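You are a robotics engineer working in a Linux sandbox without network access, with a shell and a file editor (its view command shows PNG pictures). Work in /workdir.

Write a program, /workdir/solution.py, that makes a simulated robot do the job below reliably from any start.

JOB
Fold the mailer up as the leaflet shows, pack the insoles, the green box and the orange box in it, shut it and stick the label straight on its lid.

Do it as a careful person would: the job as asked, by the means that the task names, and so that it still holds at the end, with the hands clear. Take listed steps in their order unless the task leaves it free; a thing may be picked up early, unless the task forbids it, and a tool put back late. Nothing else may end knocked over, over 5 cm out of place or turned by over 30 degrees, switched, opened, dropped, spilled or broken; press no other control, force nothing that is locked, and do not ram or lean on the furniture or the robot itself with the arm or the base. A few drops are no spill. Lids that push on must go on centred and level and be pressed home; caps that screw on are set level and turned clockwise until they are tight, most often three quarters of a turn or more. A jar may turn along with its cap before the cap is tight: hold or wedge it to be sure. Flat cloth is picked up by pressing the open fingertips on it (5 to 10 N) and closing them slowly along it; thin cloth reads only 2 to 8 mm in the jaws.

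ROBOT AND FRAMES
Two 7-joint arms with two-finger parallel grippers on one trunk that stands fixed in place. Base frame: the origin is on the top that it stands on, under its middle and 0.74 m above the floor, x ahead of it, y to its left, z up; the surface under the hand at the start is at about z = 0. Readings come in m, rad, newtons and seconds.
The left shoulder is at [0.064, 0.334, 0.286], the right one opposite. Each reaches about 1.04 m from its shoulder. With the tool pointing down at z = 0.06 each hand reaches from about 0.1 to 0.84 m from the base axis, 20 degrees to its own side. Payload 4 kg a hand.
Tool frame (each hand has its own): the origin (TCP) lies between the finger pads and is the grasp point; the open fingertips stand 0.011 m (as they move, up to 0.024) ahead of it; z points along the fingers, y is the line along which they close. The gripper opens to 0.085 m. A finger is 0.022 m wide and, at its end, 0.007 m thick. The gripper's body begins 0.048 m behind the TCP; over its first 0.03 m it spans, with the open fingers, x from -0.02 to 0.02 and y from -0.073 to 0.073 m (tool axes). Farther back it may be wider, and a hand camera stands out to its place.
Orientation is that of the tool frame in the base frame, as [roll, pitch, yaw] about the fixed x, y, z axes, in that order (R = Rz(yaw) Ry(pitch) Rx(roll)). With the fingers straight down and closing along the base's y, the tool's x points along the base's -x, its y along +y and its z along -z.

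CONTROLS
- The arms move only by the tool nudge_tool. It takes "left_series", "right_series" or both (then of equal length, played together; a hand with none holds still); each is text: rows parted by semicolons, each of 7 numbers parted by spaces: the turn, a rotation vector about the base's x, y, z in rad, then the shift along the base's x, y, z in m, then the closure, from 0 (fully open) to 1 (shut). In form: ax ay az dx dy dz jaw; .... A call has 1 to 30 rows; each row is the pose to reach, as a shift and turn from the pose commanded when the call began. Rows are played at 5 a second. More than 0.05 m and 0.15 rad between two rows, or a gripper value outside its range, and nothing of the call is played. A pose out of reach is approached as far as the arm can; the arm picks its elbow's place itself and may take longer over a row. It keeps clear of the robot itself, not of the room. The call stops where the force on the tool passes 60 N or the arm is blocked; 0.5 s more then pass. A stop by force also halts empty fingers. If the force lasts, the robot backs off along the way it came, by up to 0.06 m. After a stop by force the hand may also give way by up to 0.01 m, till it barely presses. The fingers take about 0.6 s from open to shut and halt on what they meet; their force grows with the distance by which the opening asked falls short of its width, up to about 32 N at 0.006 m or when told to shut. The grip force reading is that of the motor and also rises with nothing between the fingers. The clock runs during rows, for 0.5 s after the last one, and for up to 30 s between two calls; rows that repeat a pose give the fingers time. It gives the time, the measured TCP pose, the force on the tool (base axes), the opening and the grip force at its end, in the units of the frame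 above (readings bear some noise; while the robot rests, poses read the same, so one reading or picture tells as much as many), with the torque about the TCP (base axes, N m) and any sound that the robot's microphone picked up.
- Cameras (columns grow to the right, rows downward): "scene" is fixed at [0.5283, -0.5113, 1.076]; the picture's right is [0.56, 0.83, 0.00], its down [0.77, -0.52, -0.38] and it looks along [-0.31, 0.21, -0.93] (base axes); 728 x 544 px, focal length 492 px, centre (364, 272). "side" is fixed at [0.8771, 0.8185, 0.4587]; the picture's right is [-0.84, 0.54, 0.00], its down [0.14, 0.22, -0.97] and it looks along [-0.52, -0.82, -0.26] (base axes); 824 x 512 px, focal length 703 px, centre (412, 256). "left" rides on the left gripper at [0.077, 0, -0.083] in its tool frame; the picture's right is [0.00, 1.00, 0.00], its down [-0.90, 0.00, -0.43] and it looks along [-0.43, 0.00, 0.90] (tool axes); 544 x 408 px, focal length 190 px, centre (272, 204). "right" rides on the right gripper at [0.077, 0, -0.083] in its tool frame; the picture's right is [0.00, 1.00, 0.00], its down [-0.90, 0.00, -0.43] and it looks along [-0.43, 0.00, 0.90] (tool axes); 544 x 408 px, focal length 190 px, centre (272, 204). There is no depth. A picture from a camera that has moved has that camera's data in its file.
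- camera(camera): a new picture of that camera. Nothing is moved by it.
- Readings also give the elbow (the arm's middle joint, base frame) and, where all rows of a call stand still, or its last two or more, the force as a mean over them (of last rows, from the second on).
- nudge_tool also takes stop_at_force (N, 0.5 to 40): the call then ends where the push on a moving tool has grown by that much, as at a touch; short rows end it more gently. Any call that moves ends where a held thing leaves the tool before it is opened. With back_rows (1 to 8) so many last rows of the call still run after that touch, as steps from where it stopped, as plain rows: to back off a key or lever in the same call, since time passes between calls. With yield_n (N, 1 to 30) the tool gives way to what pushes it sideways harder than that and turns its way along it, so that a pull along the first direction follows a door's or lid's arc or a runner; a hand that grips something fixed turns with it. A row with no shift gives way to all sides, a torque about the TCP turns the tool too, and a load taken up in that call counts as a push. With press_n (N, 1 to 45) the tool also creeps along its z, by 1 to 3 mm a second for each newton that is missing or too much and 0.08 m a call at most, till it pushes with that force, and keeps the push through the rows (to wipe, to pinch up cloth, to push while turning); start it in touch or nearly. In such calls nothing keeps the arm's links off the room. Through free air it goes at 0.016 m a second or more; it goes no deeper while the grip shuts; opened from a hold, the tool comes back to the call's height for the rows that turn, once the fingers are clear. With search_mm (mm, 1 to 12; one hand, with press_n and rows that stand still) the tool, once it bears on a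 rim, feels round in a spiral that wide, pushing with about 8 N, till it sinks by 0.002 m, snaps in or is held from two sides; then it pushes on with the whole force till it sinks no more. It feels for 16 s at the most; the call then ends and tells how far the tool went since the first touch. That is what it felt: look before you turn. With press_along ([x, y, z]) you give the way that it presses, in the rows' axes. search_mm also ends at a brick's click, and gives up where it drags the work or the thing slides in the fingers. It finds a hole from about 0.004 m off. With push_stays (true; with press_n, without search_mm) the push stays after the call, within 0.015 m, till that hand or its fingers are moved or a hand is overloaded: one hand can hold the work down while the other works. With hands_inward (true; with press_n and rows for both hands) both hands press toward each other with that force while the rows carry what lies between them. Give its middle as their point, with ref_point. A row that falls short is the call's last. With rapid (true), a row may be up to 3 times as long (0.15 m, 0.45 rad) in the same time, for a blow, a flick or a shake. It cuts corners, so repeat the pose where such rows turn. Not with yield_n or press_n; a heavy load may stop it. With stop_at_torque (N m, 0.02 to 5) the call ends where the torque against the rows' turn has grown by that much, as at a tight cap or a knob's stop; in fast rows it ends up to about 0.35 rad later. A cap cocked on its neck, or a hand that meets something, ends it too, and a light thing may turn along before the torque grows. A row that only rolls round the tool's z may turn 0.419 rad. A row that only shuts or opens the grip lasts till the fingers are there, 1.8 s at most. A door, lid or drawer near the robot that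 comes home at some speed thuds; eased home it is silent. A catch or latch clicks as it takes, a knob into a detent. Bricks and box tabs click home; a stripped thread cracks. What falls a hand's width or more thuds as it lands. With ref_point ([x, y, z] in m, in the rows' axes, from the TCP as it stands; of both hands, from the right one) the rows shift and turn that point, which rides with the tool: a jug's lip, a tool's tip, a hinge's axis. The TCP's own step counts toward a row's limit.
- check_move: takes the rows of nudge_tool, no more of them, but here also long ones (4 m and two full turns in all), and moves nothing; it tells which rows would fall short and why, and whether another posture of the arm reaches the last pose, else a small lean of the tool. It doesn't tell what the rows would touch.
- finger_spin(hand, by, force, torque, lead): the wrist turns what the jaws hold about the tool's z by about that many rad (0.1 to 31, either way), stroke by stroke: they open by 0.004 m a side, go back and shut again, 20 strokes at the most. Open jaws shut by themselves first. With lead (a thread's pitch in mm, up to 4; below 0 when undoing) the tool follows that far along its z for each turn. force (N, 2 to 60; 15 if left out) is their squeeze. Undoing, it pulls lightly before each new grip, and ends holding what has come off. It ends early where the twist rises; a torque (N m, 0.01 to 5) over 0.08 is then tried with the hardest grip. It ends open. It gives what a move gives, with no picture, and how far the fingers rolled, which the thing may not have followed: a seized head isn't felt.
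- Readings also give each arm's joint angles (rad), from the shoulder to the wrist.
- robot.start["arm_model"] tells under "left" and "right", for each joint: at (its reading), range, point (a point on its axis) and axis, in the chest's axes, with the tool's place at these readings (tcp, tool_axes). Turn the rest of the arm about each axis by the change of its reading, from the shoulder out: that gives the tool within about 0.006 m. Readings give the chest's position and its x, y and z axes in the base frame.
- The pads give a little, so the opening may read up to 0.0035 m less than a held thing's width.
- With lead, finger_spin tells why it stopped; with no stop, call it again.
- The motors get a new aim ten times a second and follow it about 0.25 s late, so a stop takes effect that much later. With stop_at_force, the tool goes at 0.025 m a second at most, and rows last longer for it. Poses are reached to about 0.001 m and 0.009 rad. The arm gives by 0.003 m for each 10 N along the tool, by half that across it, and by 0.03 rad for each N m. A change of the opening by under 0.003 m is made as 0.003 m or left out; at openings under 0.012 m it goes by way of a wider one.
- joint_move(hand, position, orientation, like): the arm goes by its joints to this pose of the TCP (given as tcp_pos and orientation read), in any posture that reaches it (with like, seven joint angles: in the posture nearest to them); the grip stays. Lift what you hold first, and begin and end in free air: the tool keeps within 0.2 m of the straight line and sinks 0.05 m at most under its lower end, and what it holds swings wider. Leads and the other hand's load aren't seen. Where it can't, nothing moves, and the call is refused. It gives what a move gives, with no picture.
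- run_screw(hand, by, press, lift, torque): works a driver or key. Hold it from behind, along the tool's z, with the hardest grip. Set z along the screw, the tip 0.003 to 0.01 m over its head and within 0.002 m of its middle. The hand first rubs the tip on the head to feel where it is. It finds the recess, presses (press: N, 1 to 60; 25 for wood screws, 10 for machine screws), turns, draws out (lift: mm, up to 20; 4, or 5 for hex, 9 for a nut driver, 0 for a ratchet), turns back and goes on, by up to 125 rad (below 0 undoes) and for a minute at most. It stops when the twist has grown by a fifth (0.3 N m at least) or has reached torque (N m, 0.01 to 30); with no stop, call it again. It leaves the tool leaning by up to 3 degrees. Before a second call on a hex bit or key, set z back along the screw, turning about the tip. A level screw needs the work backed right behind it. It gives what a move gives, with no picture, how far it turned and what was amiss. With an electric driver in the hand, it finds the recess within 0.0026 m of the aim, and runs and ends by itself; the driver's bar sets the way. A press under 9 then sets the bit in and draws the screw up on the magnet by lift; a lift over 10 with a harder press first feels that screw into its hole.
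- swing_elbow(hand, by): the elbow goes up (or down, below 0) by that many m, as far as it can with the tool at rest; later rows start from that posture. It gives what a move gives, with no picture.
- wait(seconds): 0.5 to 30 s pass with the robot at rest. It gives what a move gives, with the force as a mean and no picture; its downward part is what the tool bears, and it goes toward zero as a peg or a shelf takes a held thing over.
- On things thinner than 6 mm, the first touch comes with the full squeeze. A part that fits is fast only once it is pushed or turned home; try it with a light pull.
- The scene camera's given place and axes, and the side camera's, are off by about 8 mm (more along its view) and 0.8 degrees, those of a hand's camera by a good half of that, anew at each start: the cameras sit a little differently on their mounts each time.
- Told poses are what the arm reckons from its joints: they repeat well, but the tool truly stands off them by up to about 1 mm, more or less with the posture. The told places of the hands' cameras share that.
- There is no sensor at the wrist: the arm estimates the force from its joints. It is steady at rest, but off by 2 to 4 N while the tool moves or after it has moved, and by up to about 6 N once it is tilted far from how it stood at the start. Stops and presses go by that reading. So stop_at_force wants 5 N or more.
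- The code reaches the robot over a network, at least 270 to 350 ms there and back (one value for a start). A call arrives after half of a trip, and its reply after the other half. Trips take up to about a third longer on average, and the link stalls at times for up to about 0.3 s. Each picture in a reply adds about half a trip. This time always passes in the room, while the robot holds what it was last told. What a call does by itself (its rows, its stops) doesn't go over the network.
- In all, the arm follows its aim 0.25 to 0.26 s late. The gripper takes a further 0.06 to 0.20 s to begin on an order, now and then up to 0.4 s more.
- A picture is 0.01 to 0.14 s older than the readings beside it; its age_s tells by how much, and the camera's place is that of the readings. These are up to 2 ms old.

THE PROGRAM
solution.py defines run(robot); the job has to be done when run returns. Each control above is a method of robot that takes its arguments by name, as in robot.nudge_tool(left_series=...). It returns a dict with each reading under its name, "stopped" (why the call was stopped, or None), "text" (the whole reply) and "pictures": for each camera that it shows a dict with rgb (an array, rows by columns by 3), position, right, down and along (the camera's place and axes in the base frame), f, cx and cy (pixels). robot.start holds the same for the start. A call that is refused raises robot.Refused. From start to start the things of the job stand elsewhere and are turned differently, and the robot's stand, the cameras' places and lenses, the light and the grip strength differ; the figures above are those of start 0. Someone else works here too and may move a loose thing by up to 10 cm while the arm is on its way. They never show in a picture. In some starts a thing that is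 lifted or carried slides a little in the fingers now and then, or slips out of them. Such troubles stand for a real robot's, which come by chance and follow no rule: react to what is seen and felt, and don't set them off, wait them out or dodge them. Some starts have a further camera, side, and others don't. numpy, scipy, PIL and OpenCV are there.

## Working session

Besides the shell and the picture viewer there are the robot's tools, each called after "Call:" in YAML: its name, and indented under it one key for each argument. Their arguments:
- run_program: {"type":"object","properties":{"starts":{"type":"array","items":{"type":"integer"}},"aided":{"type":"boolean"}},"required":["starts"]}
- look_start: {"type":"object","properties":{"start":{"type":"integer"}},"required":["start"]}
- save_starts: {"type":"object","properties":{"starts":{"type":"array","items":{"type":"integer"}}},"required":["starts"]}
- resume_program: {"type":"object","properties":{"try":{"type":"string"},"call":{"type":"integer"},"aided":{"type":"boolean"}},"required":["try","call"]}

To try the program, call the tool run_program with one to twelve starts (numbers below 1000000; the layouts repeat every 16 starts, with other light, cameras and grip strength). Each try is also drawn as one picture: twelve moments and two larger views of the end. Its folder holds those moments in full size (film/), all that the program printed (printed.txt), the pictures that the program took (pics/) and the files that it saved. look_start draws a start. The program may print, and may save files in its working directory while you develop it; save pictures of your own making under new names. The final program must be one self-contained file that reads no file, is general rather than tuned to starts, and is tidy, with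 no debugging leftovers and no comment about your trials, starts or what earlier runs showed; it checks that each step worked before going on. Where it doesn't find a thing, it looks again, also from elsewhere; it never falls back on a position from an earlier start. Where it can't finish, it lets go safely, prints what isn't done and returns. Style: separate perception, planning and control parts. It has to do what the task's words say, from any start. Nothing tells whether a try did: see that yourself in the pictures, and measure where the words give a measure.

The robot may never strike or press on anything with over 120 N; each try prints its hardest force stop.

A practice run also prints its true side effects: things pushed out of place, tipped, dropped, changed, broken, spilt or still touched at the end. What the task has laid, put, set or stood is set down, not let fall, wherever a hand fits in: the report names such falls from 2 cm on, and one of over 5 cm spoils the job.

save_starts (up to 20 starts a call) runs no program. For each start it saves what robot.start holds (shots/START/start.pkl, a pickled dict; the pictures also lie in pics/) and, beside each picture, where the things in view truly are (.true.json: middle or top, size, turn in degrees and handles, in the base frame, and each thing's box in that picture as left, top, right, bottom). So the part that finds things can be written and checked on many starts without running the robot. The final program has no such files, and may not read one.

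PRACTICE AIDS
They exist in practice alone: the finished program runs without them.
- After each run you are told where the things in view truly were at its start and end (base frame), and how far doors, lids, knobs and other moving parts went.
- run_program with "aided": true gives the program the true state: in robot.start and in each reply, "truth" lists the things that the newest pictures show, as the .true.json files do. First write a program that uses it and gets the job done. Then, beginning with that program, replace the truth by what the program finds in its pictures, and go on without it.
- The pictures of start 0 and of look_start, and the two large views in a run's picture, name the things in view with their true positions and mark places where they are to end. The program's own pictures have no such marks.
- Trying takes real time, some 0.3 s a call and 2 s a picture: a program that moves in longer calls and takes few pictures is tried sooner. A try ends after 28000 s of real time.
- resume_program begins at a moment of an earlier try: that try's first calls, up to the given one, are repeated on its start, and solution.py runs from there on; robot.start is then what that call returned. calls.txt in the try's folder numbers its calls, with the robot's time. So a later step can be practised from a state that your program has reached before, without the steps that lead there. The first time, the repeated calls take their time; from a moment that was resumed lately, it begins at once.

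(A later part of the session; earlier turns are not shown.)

```bash
cd /workdir && wc -l src/*.py dev/*.py && cat src/s_job.py
```

```text
   162 src/a_geom.py
    96 src/b_model.py
   192 src/c_edges.py
    29 src/d_mount.py
    88 src/e_card.py
    98 src/f_map.py
    51 src/g_things.py
    83 src/h_eyes.py
   172 src/k_kin.py
   427 src/m_plans.py
   122 src/p_rig.py
   479 src/s_job.py
    18 dev/b.py
    12 dev/bl.py
    21 dev/cal.py
    27 dev/cl.py
    23 dev/drop.py
    42 dev/ds.py
    23 dev/e1.py
    32 dev/e2.py
    14 dev/e3.py
    22 dev/e4.py
    27 dev/e5.py
     9 dev/ed.py
    24 dev/grip.py
    19 dev/kin.py
    22 dev/lay.py
    28 dev/lg.py
    76 dev/lib0.py
    83 dev/lib1.py
    94 dev/lib2.py
    88 dev/mock.py
     1 dev/model.py
    14 dev/mont.py
    10 dev/o1.py
    12 dev/o10.py
     7 dev/o11.py
    27 dev/o2.py
    17 dev/o3.py
    24 dev/o4.py
     6 dev/o5.py
    14 dev/o6.py
    12 dev/o7.py
    14 dev/o8.py
    12 dev/o9.py
     8 dev/ov.py
    15 dev/ov2.py
    15 dev/pf.py
     8 dev/pics.py
    18 dev/pl.py
    25 dev/pl2.py
    10 dev/q.py
    54 dev/real.py
    28 dev/res.py
    13 dev/rl.py
    26 dev/stub.py
     8 dev/sv.py
    19 dev/t.py
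     8 dev/t1.py
     3 dev/t2.py
     7 dev/tm.py
    24 dev/tt.py
    12 dev/vis.py
    14 dev/x0.py
    28 dev/x1.py
   150 dev/x2.py
   107 dev/x3.py
    22 dev/x4.py
    11 dev/x5.py
  3506 total


# ======================================================================================================
# Control: the job
# ======================================================================================================

TRIES = 5

# How the lid may stand if it has not shut: sprung back, with its flap outside the front wall, or still open.
LID_MISHAPS = [{"lid": lid, "tuck": tuck} for lid, tuck in ((76, 100), (50, 64), (55, 20), (15, 82))]


def both(name, angle):
    return {(name, side): angle for side in (1, -1)}


def side_folds(side, *angles):
    return {(name, side): angle for name, angle in zip(("outer", "top", "inner"), angles)}


class Job:
    """Each step begins with the hands free, skips what is done already, and raises Trouble where a check fails."""

    def __init__(self, robot):
        self.rig = Rig(robot)
        self.room = Room(self.rig.arms)
        self.eyes = Eyes(robot.start["pictures"])
        self.mailer = self.label = None
        self.folds = {}
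        self.goods = {}
        self.packed = []
        self.peeled = False
        self.places = {}

    # ---- looking

    def views(self, *hands):
        poses = {hand: self.rig.pose(hand) for hand in HANDS}
        return [self.eyes.view(hand, self.rig.picture(hand), poses) for hand in hands or HANDS]

    def locate(self, *hands):
        self.check({}, hands, otherwise=())

    def check(self, meant, hands=HANDS, otherwise=({},), within=12):
        """Finds the mailer anew, and checks the angles of what has just been folded."""
        place, angles = self.eyes.find_mailer(self.views(*hands), self.mailer, self.folds, [meant, *otherwise])
        if place is None:
            raise Trouble("the mailer is not where it was")
        moved, self.mailer = place.distance(self.mailer), place
        amiss = [name for name in meant if abs(angles[name] - meant[name]) > within]
        self.folds.update(angles if amiss else meant)
        if amiss:
            raise Trouble("; ".join(f"the fold {name} is at {angles[name]:.0f} degrees" for name in amiss))
        if moved > 0.025:
            raise Trouble("the mailer has moved")

    def follow(self, hand):
        """Keeps track of the mailer while the other hand carries something to it."""
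        with contextlib.suppress(Trouble):
            self.locate(hand)

    def lacks(self, name, angle):
        return self.folds.get(name, 0) < angle

    def survey(self):
        """Finds all that is still needed, from one pair of places after another."""
        for stations in survey_stations(self.rig.aim):
            for hand, pose in stations.items():
                self.rig.repose(hand, pose)
                self.rig.move(hand, [pose])
                self.eyes.calibrate(hand, self.rig.picture(hand), self.rig.pose(hand))
            missing = self.look_around(self.views())
            if not missing:
                self.places = choose_places(self.room)
                return
        raise Trouble("not found: " + ", ".join(missing))

    def look_around(self, views):
        """Notes where the things are, and returns the names of those that the views do not show."""
        if self.folds:
            mailer, _ = self.eyes.find_mailer(views, self.mailer, self.folds, [{}])
        elif mailer := self.eyes.find_blank(views):
            self.room.bench_front = find_bench_front(views, mailer)
        label = self.label if self.peeled else self.eyes.find_label(views)
        self.goods = {goods: self.eyes.find_goods(views, goods) for goods in GOODS if goods not in self.packed}
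        missing = [goods.name for goods, seen in self.goods.items() if not seen]
        missing += [name for name, place in (("mailer", mailer), ("label", label)) if not place]
        if not missing:
            self.mailer, self.label = mailer, label
            self.room.things["feeder"] = feeder_block(label)
            for goods, seen in self.goods.items():
                self.room.things.setdefault(goods.name, board_block(goods, seen.place))
        return missing

    # ---- moves in the mailer's frame

    def travel(self, *ways, place=None):
        self.rig.travel(**{way.hand: (place or self.mailer).carry(way.poses) for way in ways})

    def stroke(self, *ways, place=None):
        for way in ways:
            self.rig.move(way.hand, (place or self.mailer).carry(way.poses))

    def repose(self, way, swivel=0, place=None):
        self.rig.repose(way.hand, (place or self.mailer).carry(way.poses)[0], swivel)

    def rise(self, height, *hands):
        goals = {hand: [self.rig.aim[hand].at_height(height)] for hand in hands if self.rig.aim[hand].tip[2] < height}
        self.rig.travel(**goals)

    def step_aside(self, side):
        way = aside(side)
        self.travel(way)
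        if self.rig.twisted(way.hand):
            self.repose(way)

    def hold(self, way, force, slant=-0.5):
        """Presses with a fingertip; the arm's own give makes the force."""
        pose = self.mailer.carry(way.poses)[0]
        touch = pose.shifted((abs(pose.axes[2, 0]) * PAD[0] + 0.001) * Z)
        press, sink = slant * pose.axes[:, 2] * [1, 1, 0] - Z, force / 3300
        self.rig.move(way.hand, [0.2, touch.shifted(0.012 * Z), 0.04, touch, touch.shifted(sink * press)])
        felt = self.rig.read(way.hand, "force")[2]
        if felt < force - 4:
            self.rig.move(way.hand, [touch.shifted(sink * min(force / max(felt, 1), 2) * press)], 0.04)
        if self.rig.read(way.hand, "force")[2] < force / 2:
            raise Trouble("the finger found nothing to press on")

    def unhold(self, way):
        aim = self.rig.aim[way.hand]
        self.rig.move(way.hand, [aim.shifted(0.025 * Z + 0.011 * aim.axes[:, 2] * [1, 1, 0])], 0.06)
        self.rig.settle(way.hand)

    def crease(self, plan, seconds):
        """Bends a panel and keeps it so while the crease sets."""
        self.stroke(plan.bend)
        self.rig.wait(seconds)
        self.stroke(plan.relax)

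    def pinch(self, way, thickness):
        self.stroke(way)
        if abs(self.rig.read(way.hand, "width") - thickness) > 0.6 * thickness:
            raise Trouble("the fingers missed the card")

    def carry(self, hand, stage, lift=0):
        """Slides the mailer, which a hand holds, to its place for a stage."""
        grip, goal = self.mailer.own_pose(self.rig.aim[hand]), self.places[stage]
        if goal.distance(self.mailer) > 0.008:
            raised = grip.shifted(lift * Z)
            self.rig.move(hand, self.mailer.carry([raised]) + goal.carry([raised, grip]))
            self.mailer = goal
            if self.rig.read(hand, "width") < 0.4 * CARD:
                raise Trouble("the mailer slipped from the fingers")

    # ---- the walls

    def lift_edge(self, plan):
        for _ in range(TRIES):
            self.travel(plan.worker_comes, plan.holder_comes)
            self.locate()
            self.hold(plan.hold, 32)
            self.locate(plan.lift.hand)
            self.stroke(plan.lift)
            pushed = self.rig.read(plan.lift.hand, "force")
            self.stroke(plan.leave)
            if (pushed - self.rig.read(plan.lift.hand, "force")) @ self.mailer.axes @ plan.radial > 3.5:
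                return
            self.unhold(plan.hold)
        raise Trouble("the card's edge did not come up")

    def fold_front(self):
        plan = self.room.best_plan(plans_front(), self.mailer)
        if self.lacks("front", 15):
            self.lift_edge(plan)
            self.folds["front"] = 23
        else:
            self.travel(plan.worker_comes, plan.holder_comes)
            self.hold(plan.hold, 32)
        self.crease(plan, 6)
        self.unhold(plan.hold)
        self.folds.update(both("front ear", -11))
        self.rise(0.1, *HANDS)
        self.check({"front": 84})

    def bring(self, stage):
        """Slides the mailer by its front wall to its place for a stage, unless it lies there."""
        if self.places[stage].distance(self.mailer) > 0.011:
            plan = plan_drag(1, 0)
            self.rise(0.1, *HANDS)
            self.travel(aside(-1), place=self.places[stage])
            self.travel(plan.comes)
            self.locate()
            self.pinch(plan.grip, CARD)
            self.carry(plan.grip.hand, stage)
            self.stroke(plan.release)
            self.locate()

    def fold_back(self):
        self.bring("back")
        lift, plan = plan_tuck_lift(), plan_back()
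        self.repose(lift.ready, lift.swivel)
        if self.lacks("tuck", 15):
            self.lift_edge(lift)
            self.folds["tuck"] = 23
            self.unhold(lift.hold)
        self.travel(plan.holder_comes, plan.worker_comes)
        self.check({"tuck": 23}, otherwise=())
        self.hold(plan.hold, 34)
        self.crease(plan, 6)
        self.unhold(plan.hold)
        self.folds.update({"front": 80, "lid": 3, **both("back ear", -15)})
        self.rise(0.09, "right")
        self.step_aside(1)
        self.check({"back": 86})

    def fold_side(self, side):
        if self.lacks(("inner", side), 15):
            self.bring(("lift", side))
            lift = plan_side_lift(side)
            self.lift_edge(lift)
            self.folds["inner", side] = 23
            self.unhold(lift.hold)
        clamp, roll = plan_clamp(side), plan_roll(side)
        self.clamp(clamp, roll.looks)
        self.carry(clamp.grip.hand, ("roll", side), 0.004)
        self.travel(roll.looks)
        self.locate(HAND_AT[side])
        if self.lacks(("outer", side), 80):
            if not self.lacks(("outer", side), 35):
                self.stroke(roll.unroll)
                self.folds.update(side_folds(side, 20, 15, 35))
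            self.fold_ears(side, roll)
            self.roll_wall(side, roll)
        if side < 0:
            lid = plan_open_lid()
            self.travel(lid.comes)
            self.crease(lid, 1)
        self.step_aside(side)
        self.carry(clamp.grip.hand, ("lift", -1) if side > 0 else "pack", 0.004)
        self.stroke(clamp.release)
        self.step_aside(-side)
        self.check({} if side > 0 else {"lid": -24}, otherwise=())

    def clamp(self, plan, other_way):
        self.rise(0.1, *HANDS)
        for side, hand in HAND_AT.items():
            if self.rig.read(hand, "joint angles")[5] < 0:
                self.step_aside(side)
        self.travel(plan.comes, other_way)
        for hand in HANDS:
            self.rig.raise_elbow(hand)
        self.locate()
        self.pinch(plan.grip, CARD)
        self.folds["front"] = 90

    def fold_ears(self, side, roll):
        for name, end, seconds in (("back ear", 1, 7), ("front ear", -1, 3)):
            if self.lacks((name, side), 85):
                ear = plan_ear(side, end)
                self.travel(ear.comes)
                self.crease(ear, seconds)
        self.travel(roll.looks)
        self.check({("back ear", side): 92, ("front ear", side): 92}, [HAND_AT[side]])
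        if side > 0:
            self.travel(roll.goes_behind)
            self.stroke(roll.right_back)

    def roll_wall(self, side, roll):
        hand, clicks = HAND_AT[side], self.rig.clicks
        sprung = [side_folds(side, 51, 50, 45), side_folds(side, 51, 32, 68)]
        self.travel(roll.comes)
        self.folds.update(sprung[0])
        self.stroke(roll.raise_wall, roll.curl, roll.pinch)
        if self.rig.read(hand, "width") < 0.0115:
            self.stroke(roll.rock_in)
        if self.rig.clicks == clicks:
            self.stroke(roll.rock_out, roll.rock_in)
        self.stroke(roll.release)
        self.travel(roll.looks)
        self.check({**side_folds(side, 90, 86, 93), "back": 89}, [hand], sprung, within=20)

    # ---- the goods

    def lies_in_mailer(self, goods):
        return self.eyes.lies_in_mailer(self.views("right"), goods, CARD + GOODS_HEIGHT * len(self.packed), self.mailer)

    def pack(self, goods):
        self.step_aside(1)
        self.set_down(goods, self.pick_up(goods))
        if not self.lies_in_mailer(goods):
            self.stroke(sweep_rim(self.mailer.own_pose(self.rig.aim["right"]).axes))
            if not self.lies_in_mailer(goods):
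                raise Trouble("it does not lie in the mailer")
        self.packed.append(goods)

    def transfer(self, goods):
        neighbours = [goods_block(other, self.goods[other]) for other in GOODS[GOODS.index(goods) + 1:]]
        return plan_transfer(self.rig.arms["right"], goods, self.goods[goods], self.mailer,
                             [mailer_block(self.mailer), *neighbours])

    def come_over(self, goods):
        """Brings the open hand down over one of the goods, following it if it is moved."""
        rig, near = self.rig, False
        for _ in range(2 * TRIES):
            was, take = self.goods[goods], self.transfer(goods).take
            over = ajar(take).shifted(0.025 * Z) if near else take.opened(FULL_GAP).at_height(0.09)
            height = max(0.09, rig.aim["right"].tip[2])
            rig.travel(right=[rig.aim["right"].at_height(height), over.at_height(0.09), over])
            seen = self.eyes.find_goods(self.views("right"), goods, was.top - GOODS_HEIGHT, was.place)
            if seen:
                self.goods[goods] = seen
            elif not near:
                break
            moved = seen.place.distance(was.place, np.pi) if seen else np.inf
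            if near and moved < 0.008:
                return
            near = moved < 0.02
        raise Trouble("it is not where it was")

    def pick_up(self, goods):
        """Returns the pose, in the mailer's frame, in which the held thing would stand on its floor."""
        rig = self.rig
        rig.travel(right=[Pose(self.mailer.to_base(mm(-200, -30, 120)), rig.aim["right"].axes, FULL_GAP)])
        self.come_over(goods)
        plan = self.transfer(goods)
        take = plan.take
        rig.travel(right=[ajar(take).shifted(0.024 * Z)])
        rig.lower("right", ajar(take))
        if rig.aim["right"].tip[2] > take.tip[2] + 0.005:
            raise Trouble("there was no room for the fingers")
        rig.move("right", [take.opened(take.gap + 0.003), take.squeezing()], 0.06)
        width = self.held_width()
        if plan.by_an_end:
            rig.move("right", [rig.aim["right"].shifted(0.035 * plan.away)], 0.04)
            raise Trouble("it first had to be drawn clear of its neighbour")
        rig.move("right", [take.opened(width).squeezing().at_height(0.1)], 0.12)
        self.held_width()
        return plan.put

    def held_width(self):
        width = float(self.rig.read("right", "width"))
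        if width < 0.012:
            raise Trouble("it is not between the fingers")
        return width

    def set_down(self, goods, grip):
        rig, put = self.rig, grip.opened(self.held_width()).squeezing()
        self.travel(Way("right", [put.at_height(0.1).shifted(mm(-200, -15, 0))]))
        self.held_width()
        self.follow("left")
        self.travel(Way("right", [put.at_height(0.1)]))
        self.stroke(Way("right", [put.at_height(0.085)]))
        low = self.mailer.carry([put.shifted((0.035 if self.packed else 0.029) * Z)])[0]
        rig.lower("right", low)
        loose = Pose.from_tcp(rig.aim["right"].tcp, low.axes, grip.gap + goods.play)
        clear = loose.shifted(0.02 * Z).opened(min(loose.gap + 0.008, FULL_GAP))
        rig.move("right", [loose, loose, loose, 0.04, clear, 0.2, clear.at_height(0.11)])

    # ---- the lid

    def fold_flaps(self, side):
        """Folds a wing in, and before the first wing the tuck flap."""
        wall, wing = plan_wall_grip(-side), plan_wing(side)
        self.step_aside(side)
        self.travel(wall.comes)
        self.locate()
        self.pinch(wall.grip, 0.010)
        self.carry(wall.grip.hand, ("wing", side))
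        if self.lacks("tuck", 65):
            self.fold_tuck()
        self.travel(wing.comes)
        self.check({"lid": -10, "tuck": 82})
        self.crease(wing, 3)
        self.step_aside(side)
        self.check({("wing", side): 91, "lid": -13})
        self.carry(wall.grip.hand, ("wing", 1) if side < 0 else "shut")
        self.stroke(wall.release)

    def fold_tuck(self):
        plan = plan_tuck(self.folds["lid"], self.folds["tuck"])
        self.travel(plan.comes)
        self.rig.raise_elbow("right")
        self.locate()
        self.pinch(plan.grip, CARD)
        self.crease(plan, 4)
        self.stroke(plan.release)
        self.folds["wing", -1] = -10

    def shut(self):
        plan = plan_shut(self.folds["lid"], self.folds["tuck"])
        if self.lacks("lid", 85):
            self.close_lid(plan)
        self.travel(plan.looks)
        self.check({"lid": 89}, ["right"], LID_MISHAPS, within=7)

    def close_lid(self, plan):
        self.travel(plan.holder_comes, plan.worker_comes)
        self.repose(plan.ready, 0.3)
        self.locate()
        self.hold(plan.hold, 25, slant=0.5)
        self.locate()
        if self.lacks("lid", 62) or self.lacks("tuck", 80):
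            self.stroke(plan.catch, plan.guide)
            if self.rig.read("left", "width") > 0.045:
                self.rig.let_go()
                return
        else:
            self.stroke(plan.descend)
        self.crease(plan, 8)
        self.rig.move("right", [self.rig.aim["right"].shifted(0.03 * Z)], 0.04)

    # ---- the label

    def peel_label(self):
        self.room.things["mailer"] = mailer_block(self.mailer)
        plan = self.room.best_plan([plan_peel(1)], self.label, but=["feeder"])
        self.rig.travel(left=[self.rig.aim["left"].at_height(0.2).shifted(0.1 * Y)])
        self.repose(plan.ready, place=self.label)
        label = self.eyes.find_label(self.views("left"), self.label)
        if not label:
            raise Trouble("the label is not where it was")
        self.label = label
        self.travel(plan.comes, place=label)
        label = self.eyes.find_label(self.views("left"), label)
        if not label or label.distance(self.label, np.pi) > 0.007:
            raise Trouble("the label has moved")
        self.stroke(plan.grip, plan.peel, place=self.label)
        return label_grip(plan.side)

    def stick_label(self):
        grip = self.peel_label()
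        plan = plan_stick(grip)
        self.travel(plan.other_looks)
        self.follow("right")
        self.travel(plan.comes, plan.other_looks)
        grip = self.eyes.find_held_label(self.views("right"), self.rig.pose("left"), grip)
        if not grip:
            raise Trouble("the label is not between the fingers")
        self.peeled, plan = True, plan_stick(grip)
        self.stroke(plan.lay, plan.pin, plan.release, plan.dab)
        self.travel(plan.inspect)
        label = self.eyes.find_stuck_label(self.views("right"), self.mailer)
        if not label or norm(label.origin - self.mailer.origin) > 0.015:
            print("The label does not lie on the middle of the lid.")
        elif abs(wrap(label.yaw - self.mailer.yaw, np.pi)) > rad(5):
            print("The label does not lie straight.")

    # ---- the whole

    def steps(self):
        return [("fold the front wall up", self.fold_front),
                ("fold the back wall up", self.fold_back),
                *[(f"fold the {which} side in", partial(self.fold_side, side)) for which, side in (("first", 1), ("second", -1))],
                *[(f"pack the {goods.name}", partial(self.pack, goods)) for goods in GOODS],
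                *[(f"fold the {which} wing in", partial(self.fold_flaps, side)) for which, side in (("first", -1), ("second", 1))],
                ("shut the lid", self.shut),
                ("stick the label on", self.stick_label),
                ("make sure that the lid stays shut", self.shut)]

    def attempt(self, name, step):
        """Tries a step; after a failure the hands let go, and all is looked at anew."""
        for count in range(TRIES):
            try:
                if count or not self.mailer:
                    self.survey()
                step()
                return True
            except (Trouble, self.rig.robot.Refused) as trouble:
                print(f"While trying to {name}: {trouble}")
                self.rig.let_go()
        return False


def run(robot):
    job = Job(robot)
    steps = job.steps()
    while steps and job.attempt(*steps[0]):
        steps.pop(0)
    print("Not done: " + "; ".join(name for name, _ in steps) if steps else "All steps are done.")
```

```bash
cd /workdir && cat src/m_plans.py
```

```text
# ======================================================================================================
# Planning: the strokes, in the mailer's own frame
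# ======================================================================================================
# A plan holds named ways, the shapes that the card goes through, and the points that bear on the bench.
# A crease keeps about 0.6 of its farthest bend, so each one is bent well past where it is to stay.

AROUND_TRUNK = 0.8  # how far an elbow swings forward to let its hand work behind the mailer
WALLS_UP = {"front": 85, "back": 85, "tuck": 22}
TRAY = {**WALLS_UP, **{(name, side): 90 for name in ("front ear", "back ear", "outer", "top", "inner")
                       for side in (1, -1)}}


def leading_corner(axes, direction):
    """From the middle of the shut fingertips to their edge that leads in a direction."""
    pull = direction @ axes[:, :2]
    return axes[:, :2] @ (np.where(abs(pull) > 0.02, np.sign(pull), 0) * PAD)


def pushing(hinge, out, radius, angle, axes):
    """Shut fingertips behind a panel that rises from the bench, touching it at a radius from its crease."""
    ahead, along = swung(out, Z, angle + 90), np.cross(out, Z)
    corner = leading_corner(axes, ahead)
    return Pose(hinge + radius * swung(out, Z, angle) - ahead * CARD / 2 - corner + along * (along @ corner), axes)


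def sweeping(hinge, out, inward, radius, angle, axes):
    """Shut fingers beside a flap that swings from out toward inward, at a radius from its crease."""
    ahead = swung(out, inward, angle + 90)
    standoff = CARD / 2 + leading_corner(axes, ahead) @ ahead
    return Pose(hinge + radius * swung(out, inward, angle) - ahead * standoff, axes)


def plan_lift(side, hinge, out, length, axes, press):
    """Raises a flat panel by its edge: a fingertip pushes the edge toward the crease and carries it up by
    friction, while the other hand presses the blank on the bench."""
    worker, holder = HAND_AT[side], HAND_AT[-side]
    foot = hinge + out * (leading_corner(axes, out) @ out) + Z * (leading_corner(axes, Z) @ Z - 0.001)

    def edge(beyond, angle=0):
        return Pose(foot + (length + beyond) * swung(out, Z, angle), axes)

    above = edge(0.008).shifted(0.03 * Z)
    arc = [edge(-0.0075, angle) for angle in range(0, 61, 5)]
    return SimpleNamespace(
        worker_comes=Way(worker, [above.at_height(0.12), above]),
        holder_comes=Way(holder, [press.at_height(0.12), press.at_height(0.03)]),
        hold=Way(holder, [press]),
        lift=Way(worker, [above, edge(0.006).shifted(0.008 * Z), 0.03, edge(0.004), arc[0], 0.45 * length, *arc]),
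        leave=Way(worker, [0.12, edge(0.023, 60)]),
        radial=swung(out, Z, 60), bearing=[press.tip])


def plans_front():
    """The ways to fold the front wall, the better ones first."""
    return [plan_front(side, x, lean, holder_lean)
            for lean, holder_lean, x, side in itertools.product((0, 10), (0, 8, 16), (22, 45), (-1, 1))]


def plan_front(side, x, lean, holder_lean):
    """Folds the front wall up."""
    plan = plan_lift(side, mm(-side * x, -49, 0), -Y, 0.060, leaning(0, -lean),
                     at(-side * (x - 2), 28, 3, leaning(-side * (35 + 0.6 * holder_lean), -holder_lean)))
    worker, x = HAND_AT[side], side * (47 - x)
    low, high = leaning(0, -20), leaning(side * 5, -35)

    def wall(angle, radius):
        return pushing(mm(x, -49, 1.5), -Y, radius / 1000, angle, high)

    plan.bend = Way(worker, [0.2, at(x, -135, 45, low), at(x, -130, 8, low), 0.08, at(x, -110, 10, low),
                             at(x, -95, 22, low), wall(60, 45), wall(90, 45), wall(115, 50), wall(128, 54),
                             wall(135, 54), 0.05, wall(135, 54).shifted(mm(0, 2, -19))])
    plan.relax = Way(worker, [wall(120, 50), wall(90, 50), wall(70, 50), 0.2, at(x + side * 35, -130, 100, high)])
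    return plan


def survey_stations(hands):
    """Pairs of poses to look at the bench from: one hand over its middle, the other over its own side."""
    middle = 1 if abs(hands["left"].tip[1]) < abs(hands["right"].tip[1]) else -1
    return [{HAND_AT[-side]: at(x, -side * (480 + y), 300, leaning(20, 0, X), 85),
             HAND_AT[side]: at(x, -side * (20 + y), 300, leaning(20, 0, X), 85)}
            for side, x, y in ((middle, 330, 0), (middle, 370, 90), (-middle, 330, 0))]


def aside(side):
    """Where a hand waits, clear of the mailer and with it in view."""
    return Way(HAND_AT[side], [at(side * 210, -80, 150, leaning(side * 20, -15), 85)])


def plan_drag(side, lean):
    """Pinches the standing front wall from above, to slide the mailer about."""
    grip = at(side * 40, -55, 38, leaning(side * lean, -7, -side * X), 40)
    return SimpleNamespace(
        comes=Way(HAND_AT[side], [grip.at_height(0.11)]),
        grip=Way(HAND_AT[side], [grip.at_height(0.09), 0.15, grip, grip.opened(0.02), *[grip.opened(0)] * 2]),
        release=Way(HAND_AT[side], [grip, grip, grip, 0.2, grip.at_height(0.11)]))


def plan_tuck_lift():
    """Raises the tuck flap a little, so that a finger gets under the lid."""
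    plan = plan_lift(1, mm(0, 205, 0), Y, 0.054, leaning(0, 0), at(0, 140, 3, leaning(0, -35)))
    plan.ready = Way("left", [at(30, 120, 120, leaning(0, 0))])
    plan.shapes, plan.swivel = [{"front": 85}], AROUND_TRUNK
    return plan


def plan_back():
    """Folds the back wall up, by a finger that starts under the tuck flap and ends on the wall itself."""
    axes, press = leaning(0, 0), at(-182, 15, 3, leaning(-22, -20))

    def flap(angle):
        radius = np.interp(angle, [1.5, 5.5, 16, 30, 45, 60, 140], [204, 202.5, 200, 197.5, 195, 194, 197])
        return Pose(mm(-30, 60, 0) + radius / 1000 * swung(Y, Z, angle), axes)

    def wall(angle, radius):
        return pushing(mm(-30, 49, 1.5), Y, radius / 1000, angle, axes)

    return SimpleNamespace(
        worker_comes=Way("left", [at(-30, 262, 60, axes)]),
        holder_comes=Way("right", [at(-60, 0, 40, leaning(-10, -20)), press.at_height(0.03)]),
        hold=Way("right", [press]),
        bend=Way("left", [at(-30, 272, 45, axes), at(-30, 272, 6, axes), 0.05, flap(1.5), flap(5.5), 0.1,
                          *map(flap, (16, 30, 45, 60, 75, 90, 105, 120, 132, 143)),
                          0.15, wall(132, 160), wall(132, 54), wall(135, 54),
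                          0.05, wall(135, 54).shifted(mm(0, -2, -26))]),
        relax=Way("left", [wall(132, 54), 0.2, wall(130, 160), *map(flap, (125, 110, 95, 85)), at(0, 100, 240, axes),
                           at(100, -100, 250, axes)]),
        shapes=[{"front": 85, "back": angle} for angle in (0, 30, 60)], bearing=[press.tip - 0.035 * Y], swivel=AROUND_TRUNK)


def plan_side_lift(side):
    """Raises the end of a side's inner wall a little, so that a finger gets under that side."""
    press = at(side * 118, -5, 3, leaning(-side * 35, -12))
    plan = plan_lift(side, mm(side * 161, 0, 0), side * X, 0.061, leaning(0, -10 if side < 0 else 0), press)
    plan.holder_comes = Way(HAND_AT[-side], [press.at_height(0.09).shifted(mm(-side * 100, -30, 0)),
                                             press.at_height(0.03)])
    plan.shapes = [open_side(side)]
    return plan


def open_side(side):
    """The card's shape before a side is folded; side 1 comes first."""
    return {name: angle for name, angle in TRAY.items() if name in WALLS_UP or (side < 0 and name[1] > 0)}


def plan_clamp(side):
    """Holds the mailer, and its front wall upright, by a deep pinch, while the other hand works at a side."""
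    hand, grip = HAND_AT[-side], at(-side * 45, -49, 4, leaning(-side * 25, 0, -X))
    wide, loose = grip.shifted(-0.008 * Y).opened(0.056), grip.at_height(0.008).opened(0.03)
    return SimpleNamespace(
        comes=Way(hand, [wide.at_height(0.1)]),
        grip=Way(hand, [wide.at_height(0.09), wide.at_height(0.045), 0.05, *[grip.at_height(0.03).opened(0.013)] * 3,
                        0.04, grip.opened(0.013), grip, grip]),
        release=Way(hand, [loose, loose, loose, 0.2, loose.at_height(0.1)]),
        bearing=[grip.tip + 0.004 * Y])


def plan_ear(side, end):
    """Swings the ear of the back wall (end 1) or of the front wall (end -1) inward."""
    hand = HAND_AT[side]
    leans, low, farthest = ((-34, -25), 14, 166) if end > 0 else ((-14, 0), 20, 168)
    way = [at(side * 130, end * y, 30, leaning(side * 48, leans[0])) for y in (90, 26)]
    for angle in (50, 75, 100, 120, farthest - 12, farthest):
        hinge = mm(side * 90, end * 49, np.interp(angle, [25, 90], [30, low]))
        axes = leaning(side * np.interp(angle, [30, 90], [48, 31]), np.interp(angle, [50, 110], leans))
        way.append(sweeping(hinge, side * X, -end * Y, 0.031, angle, axes))
    return SimpleNamespace(
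        comes=Way(hand, [at(side * 162, y, 80 if end > 0 else 55, leaning(side * 34, leans[0])) for y in (0, end * 90)]),
        bend=Way(hand, way),
        relax=Way(hand, [0.15, *way[-2:-5:-1], at(side * 125, end * 15, 28, way[3].axes),
                         at(side * 155, 0, 55, way[2].axes)]))


def plan_roll(side):
    """Raises a side's outer wall and rolls its inner wall over the ears, till the tab clicks into the floor."""
    hand, behind = HAND_AT[side], leaning(side * 20, -18)

    def inner_finger(x, z, lean, gap=0):
        axes = leaning(side * lean, -15)
        outward = axes[:, 1] * np.sign(side * axes[0, 1])
        return Pose(mm(side * x, -3, z) + outward * gap / 2000, axes, gap / 1000)

    def under(*stations):
        return [inner_finger(*vec(96, -1) + radius * swung(X, Y, angle)[:2], 35) for angle, radius in stations]

    def straddle(gap, *stations):
        return [inner_finger(*station, gap) for station in stations]

    return SimpleNamespace(
        looks=Way(hand, [at(side * 150, -10, 95, leaning(side * 25, -10), 85)]),
        goes_behind=Way(hand, [at(side * 165, 10, 122, behind), at(side * 160, 100, 122, behind),
                               at(side * 120, 100, 122, behind)]),
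        right_back=Way(hand, [at(side * 120, 85, 122, behind), 0.04, *[at(side * 120, 56, 122, behind)] * 2,
                              at(side * 120, 70, 122, behind), 0.15, at(side * 165, 75, 122, behind),
                              at(side * 170, 10, 115, behind)]),
        unroll=Way(hand, [*straddle(0, (62, 115, 10), (62, 68, 10), (100, 68, 10), (125, 60, 5), (145, 46, 0),
                                    (175, 30, 0), (198, 14, 0), *[(205, 6, 0)] * 20, (205, 110, 15))]),
        comes=Way(hand, straddle(0, (230, 110, 30), (243, 60, 35), (238, 8, 35))),
        raise_wall=Way(hand, [0.09, *under((3, 116), (11, 111), (26, 109), (45, 108), (62, 108), (78, 108)),
                              0.15, *under((60, 108), (40, 106), (30, 98), *[(32, 79)] * 3),
                              0.08, *under((50, 78), (70, 78), (85, 78), (96, 78))]),
        curl=Way(hand, [0.03, inner_finger(100, 80, 35), *straddle(
            22, *[(100, 80, 35)] * 5, (88, 75.5, 35), (81.5, 74, 33), (75.7, 68.8, 25), (73, 60.7, 12),
            (73, 51, 3), (73, 45, -2), (74, 40, -10)), inner_finger(71, 32, -12, 28)]),
        pinch=Way(hand, [0.03, *straddle(0, *[(86, 31, -12)] * 3, (86.5, 31.5, -9), (87, 32, -6), (88, 32.5, -3),
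                                         (88.5, 33, 0))]),
        rock_out=Way(hand, [0.03, *straddle(0, (89, 33.5, 3), (89, 34, 6), (88.5, 34.5, 9), (88, 35, 12))]),
        rock_in=Way(hand, [0.03, *straddle(0, (89.5, 33, 0), (90.5, 32, -4), (91.5, 31, -8), (92.5, 30, -12),
                                           (93, 29.5, -14), (93.5, 29, -16))]),
        release=Way(hand, [*[inner_finger(93.5, 29, -16).opened(0.04)] * 3,
                           at(side * 89.5, -12, 122, leaning(0, -15), 40)]),
        shapes=[open_side(side)], bearing=[mm(side * 90, -10, 0)])


def up_lid(angle):
    """The direction from the lid's crease along a lid that is bent forward by an angle from upright."""
    return swung(Z, -Y, angle)


def on_lid(x, radius, angle, inside=0):
    """A point of the lid, or so many mm off its inner face."""
    return mm(x, 49, 62.5) + (radius * up_lid(angle) + inside * up_lid(angle + 90)) / 1000


def plan_open_lid():
    """Bends the lid back, out of the way of the hand that packs."""
    axes = leaning(-20, -40)
    way = [Pose(on_lid(-65, 80, angle, 9), axes) for angle in (0, -20, -40, -62)]
    return SimpleNamespace(
        comes=Way("right", [Pose(on_lid(-65, 80, 0, 30), axes)]),
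        bend=Way("right", way),
        relax=Way("right", [*way[-2::-1], Pose(on_lid(-90, 100, 0, 40), axes)]))


def plan_packing():
    """The room that packing takes over the mailer."""
    return SimpleNamespace(
        lower=Way("right", [at(x, 0, z, leaning(0, 0, X), 60) for x in (-20, 20) for z in (35, 100)]),
        shapes=[{**TRAY, "lid": -25}])


def grips_on(goods):
    """The grips on one of the goods, in its frame, each with a cost: across it, else lengthwise or by an end."""
    spots = [(0, goods.grip, 0, goods.width)]
    if goods.length < FULL_GAP:
        spots.append((5, 0, np.pi / 2, goods.length))
    else:
        spots += [(5, end * (goods.length / 2 - 0.014), 0, goods.width - 0.005) for end in (1, -1)]
    for (cost, x, yaw, gap), camera, lean in itertools.product(spots, (X, -X), range(-40, 41, 5)):
        axes = turn(Z, yaw) @ leaning(lean, 0, camera)
        yield cost + abs(lean) / 10, Pose(vec(x, 0, 0.005 + 0.4 * abs(axes[2, 0]) * PAD[0]), axes, gap)


def ajar(grip):
    return grip.opened(min(grip.gap + 0.014, FULL_GAP))


def plan_transfer(arm, goods, seen, mailer, neighbours):
    """How one of the goods is taken, in the base frame, and would then stand on the mailer's floor, in that frame.
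    The grip keeps clear of the neighbouring blocks and of the lid, and leans as little as the arm's reach allows."""
    foot = min((0, BOARD, BOARD + GOODS_HEIGHT), key=lambda level: abs(level + GOODS_HEIGHT - seen.top))
    options = []
    for (cost, grip), flip in itertools.product(grips_on(goods), (0, np.pi)):
        (take,), (put,) = seen.place.carry([grip.shifted(foot * Z)]), Place(0, 0, flip).carry([grip])
        if put.axes[1, 0] < 0.1 and put.axes[1, 2] > -0.1:
            lowest, = mailer.carry([put.shifted(0.03 * Z)])
            nearest = min(norm(arm.reach(pose)) for pose in (take, take.shifted(0.05 * Z), lowest))
            rolls, balls = vec(arm.roll(take), arm.roll(lowest)), hand_balls(ajar(take))
            overlap = max((balls[:, 3] - block.distance(balls[:, :3])).max() for block in neighbours)
            lack = max(0, WRIST_RANGE[0] + 0.005 - nearest) + max(0, abs(rolls).max() - 2.7) / 10 + max(0, overlap)
            options.append((cost + 1000 * lack + 0.3 * (abs(rolls[0]) + np.ptp(rolls)), overlap, take, put))
    _, overlap, take, put = min(options, key=lambda option: option[0])
    if overlap > 0.015:
        raise Trouble("there is no room to grip it")
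    away = min((seen.place.origin - block.place.origin for block in neighbours), key=norm)
    return SimpleNamespace(take=take, put=put, by_an_end=abs(put.tip[0]) > 0.03, away=unit(away))


def sweep_rim(axes):
    """Pushes in what has fallen on the side wall, and ends with the mailer's inside in view."""
    return Way("right", [at(0, 0, 140, axes), at(-175, -15, 140, axes), at(-175, -15, 70, axes), 0.05,
                         at(-120, 0, 70, axes), at(-45, 0, 70, axes), 0.1, at(0, 0, 110, axes, 70)])


def plan_wall_grip(side):
    """Holds the tray by a side wall."""
    hand, grip = HAND_AT[side], at(side * 89.5, -14, 40, leaning(0, -35), 36)
    return SimpleNamespace(
        comes=Way(hand, [grip.shifted(mm(0, -30, 60))]),
        grip=Way(hand, [grip.shifted(0.035 * Z), grip, grip.opened(0.02), *[grip.opened(0)] * 2]),
        release=Way(hand, [grip, grip, grip, grip.shifted(mm(0, -10, 45))]))


def plan_tuck(lid, tuck):
    """Creases the tuck flap: pinches its end and rolls the wrist."""
    def flap(lid, tuck, gap=0, x=-55):
        along = up_lid(lid + tuck)
        return Pose(on_lid(x, 95, lid) + 0.041 * along, pointing(X, -along), gap / 1000)

    return SimpleNamespace(
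        comes=Way("right", [flap(lid, tuck, 85, -160)]),
        grip=Way("right", [0.15, flap(lid, tuck, 70, -145), flap(lid, tuck, 70), *[flap(lid, tuck)] * 2]),
        bend=Way("right", [flap(-20, 30), flap(-12, 50), flap(-5, 70), *[flap(0, a) for a in (90, 110, 125, 138)]]),
        relax=Way("right", [flap(0, 120), flap(0, 100), flap(0, 82)]),
        release=Way("right", [*[flap(0, 82, 30)] * 3, 0.2, flap(0, 82, 30, -165)]),
        shapes=[{**TRAY, "lid": -25}])


def plan_wing(side, lid=-8):
    """Swings one of the lid's wings inward."""
    hand, axes = HAND_AT[side], pointing(vec(-side, 0.45, -0.25), -Y)

    def beside(x, inside):
        return Pose(on_lid(side * x, 52, lid, inside), axes)

    def wing(angle, give=0):
        return sweeping(on_lid(side * 82, 52, lid + give), side * X, up_lid(lid + give + 90), 0.040, angle, axes)

    return SimpleNamespace(
        comes=Way(hand, [beside(175, 30)]),
        bend=Way(hand, [0.2, beside(160, -35), 0.1, beside(120, -35), wing(0), wing(30, 5), wing(60, 5), wing(90),
                        wing(120), wing(145, -4), wing(160, -6), wing(172, -4)]),
        relax=Way(hand, [0.15, wing(150), wing(120), wing(90), beside(160, 60)]),
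        shapes=[TRAY])


def plan_shut(lid=-13, tuck=80):
    """Shuts the lid with one finger on it, while the other bends the tuck flap in behind the front wall."""
    press = at(-99, -10, 61, leaning(-21, -12, -X))

    def straddle(angle, bend, on_flap, radius, loose=0):
        angle = max(angle, min(lid, 50))
        back = on_lid(25, radius, angle, -1.5)
        front = on_lid(25, 95, angle) + (on_flap * up_lid(angle + bend) - 1.5 * up_lid(angle + bend + 90)) / 1000
        across = unit(back - front)
        front = front - across * loose / 1000
        return Pose((back + front) / 2, pointing(np.cross(across, X), -X), norm(back - front))

    def top(angle):
        return Pose(on_lid(25, 72, angle, -1.5) - 0.025 * Y, leaning(0, 0, -X), 0.05)

    first = straddle(35, min(tuck, 75), 42, 65)
    stations = [(38, 90, 39, 65), (42, 103, 35, 65), (45, 112, 31, 65), (52, 113, 30, 65), (58, 113, 30, 65),
                (63, 113, 28, 66), (70, 110, 23, 68)]
    return SimpleNamespace(
        holder_comes=Way("right", [press.shifted(mm(-40, -30, 50)), press.shifted(0.025 * Z)]),
        hold=Way("right", [press]),
        worker_comes=Way("left", [at(150, -50, 200, leaning(30, -25), 85)]),
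        ready=Way("left", [at(60, 40, 215, first.axes, 85)]),
        catch=Way("left", [0.2, *[at(25, 50, z, first.axes, 85) for z in (200, 175)], 0.1,
                           at(25, 30, 140, first.axes, 85), at(25, 10, 132, first.axes, 85),
                           straddle(35, min(tuck, 75), 42, 65, loose=20)]),
        guide=Way("left", [0.02, *[first] * 3, *[straddle(*station) for station in stations for _ in range(3)]]),
        descend=Way("left", [0.2, top(70).at_height(0.2), top(70).shifted(0.03 * Z)]),
        bend=Way("left", [0.04, *map(top, (76, 84, 90, 96, 96))]),
        relax=Way("left", [0.02, top(90), top(90).shifted(0.012 * Z), 0.1, top(90).shifted(0.07 * Z).opened(FULL_GAP)]),
        looks=Way("right", [at(-150, 0, 130, leaning(-20, -10, -X), 85)]),
        shapes=[TRAY], bearing=[mm(-90, -35, 0)])


def label_grip(side):
    """How the fingers hold the free label, in its frame."""
    fingers = swung(Y, -side * X, 25)
    return at(side * 39, -23, 0, pointing(fingers, -side * X))


def plan_peel(side):
    """Takes the label by a free corner and peels it off lengthwise; in the label's frame."""
    level = label_grip(side)
    grip = level.turned(turn(level.axes[:, 0], side * rad(22)), level.tip).at_height(FEEDER_HEIGHT + 0.0035)

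    def peeled(angle, up_to):
        return grip.turned(turn(Y, -side * rad(angle)), vec(side * up_to / 1000, 0, FEEDER_HEIGHT))

    wide = grip.opened(0.03)
    way = [peeled(*station) for station in ((15, 20), (30, 17), (40, 10), (45, 0), (45, -17), (45, -35), (45, -60))]
    return SimpleNamespace(
        side=side,
        ready=Way("left", [at(side * 30, -20, 160, leaning(0, -30, -side * X), 85)]),
        comes=Way("left", [wide.backed(0.05).shifted(0.03 * Z)]),
        grip=Way("left", [wide.backed(0.025), 0.05, wide, grip.opened(0.015), grip, grip]),
        peel=Way("left", [0.025, *way, 0.1, way[-1].shifted(0.03 * Z)]))


def plan_stick(grip):
    """Lays the label, held in a grip, on the lid, far edge first; the other hand pins it and dabs it all over."""
    axes, side = leaning(-15, -8), np.sign(grip.tip[0])
    sloping = turn(Y, side * rad(6)) @ turn(X, -rad(28)) @ grip.axes

    def held(slope, lift=0):
        far_edge = vec(grip.tip[0], LABEL[1] / 2, 0)
        return Pose(far_edge + mm(0, 0, 63 + lift) - norm(far_edge - grip.tip) * swung(Y, -Z, slope), sloping)

    def dab(x, y):
        return [0.1, at(x, y, 78, axes), 0.03, *[at(x, y, 63.5, axes)] * 2]

    laid = held(11.5)
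    loose = laid.shifted(0.005 * sloping[:, 1] * np.sign(sloping[2, 1])).opened(0.01)
    return SimpleNamespace(
        comes=Way("left", [held(28, 60).shifted(mm(60, -30, 0)), held(28, 25)]),
        other_looks=Way("right", [at(-70, 35, 130, axes, 85)]),
        lay=Way("left", [held(28, 15), 0.02, held(28), held(18), laid]),
        pin=Way("right", [at(-30, 22, 110, axes), *dab(-15, 20)]),
        release=Way("left", [*[loose] * 5, 0.02, loose.shifted(mm(side * 10, -25, 0)), 0.1, loose.shifted(mm(60, -70, 40))]),
        dab=Way("right", [at(-15, 20, 78, axes)] + [pose for y in (22, 0, -22) for x in (-30, 5, 40)
                                                    for pose in (*dab(x, y), 0.1, at(x, y, 78, axes))]),
        inspect=Way("right", [at(-15, 45, 135, axes, 85)]))


def choose_places(room):
    """Where the mailer is to lie for each stage. The handy places are where the arms' joints are most at ease."""
    def folding(side):
        return [plan_clamp(side), plan_ear(side, 1), plan_ear(side, -1), plan_roll(side)]

    stages = {
        "back": ((0.28, -0.16, 90), [plan_tuck_lift(), plan_back()]),
        ("lift", 1): ((0.28, -0.16, 90), [plan_side_lift(1), plan_clamp(1)]),
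        ("roll", 1): ((0.28, -0.16, 90), folding(1)),
        ("lift", -1): ((0.255, -0.12, 103), [plan_clamp(1), plan_side_lift(-1), plan_clamp(-1)]),
        ("roll", -1): ((0.255, -0.12, 103), [*folding(-1), plan_open_lid()]),
        "pack": ((0.255, -0.16, 92), [plan_clamp(-1), plan_packing(), plan_wall_grip(1)]),
        ("wing", -1): ((0.255, -0.15, 112), [plan_wall_grip(1), plan_tuck(-24, 23), plan_wing(-1)]),
        ("wing", 1): ((0.255, -0.18, 88), [plan_wall_grip(1), plan_wall_grip(-1), plan_wing(1)]),
        "shut": ((0.25, -0.15, 108), [plan_wall_grip(-1), plan_shut(), plan_stick(label_grip(1))]),
    }
    return {name: room.best_place(plans, Place(x, y, rad(yaw))) for name, ((x, y, yaw), plans) in stages.items()}
```

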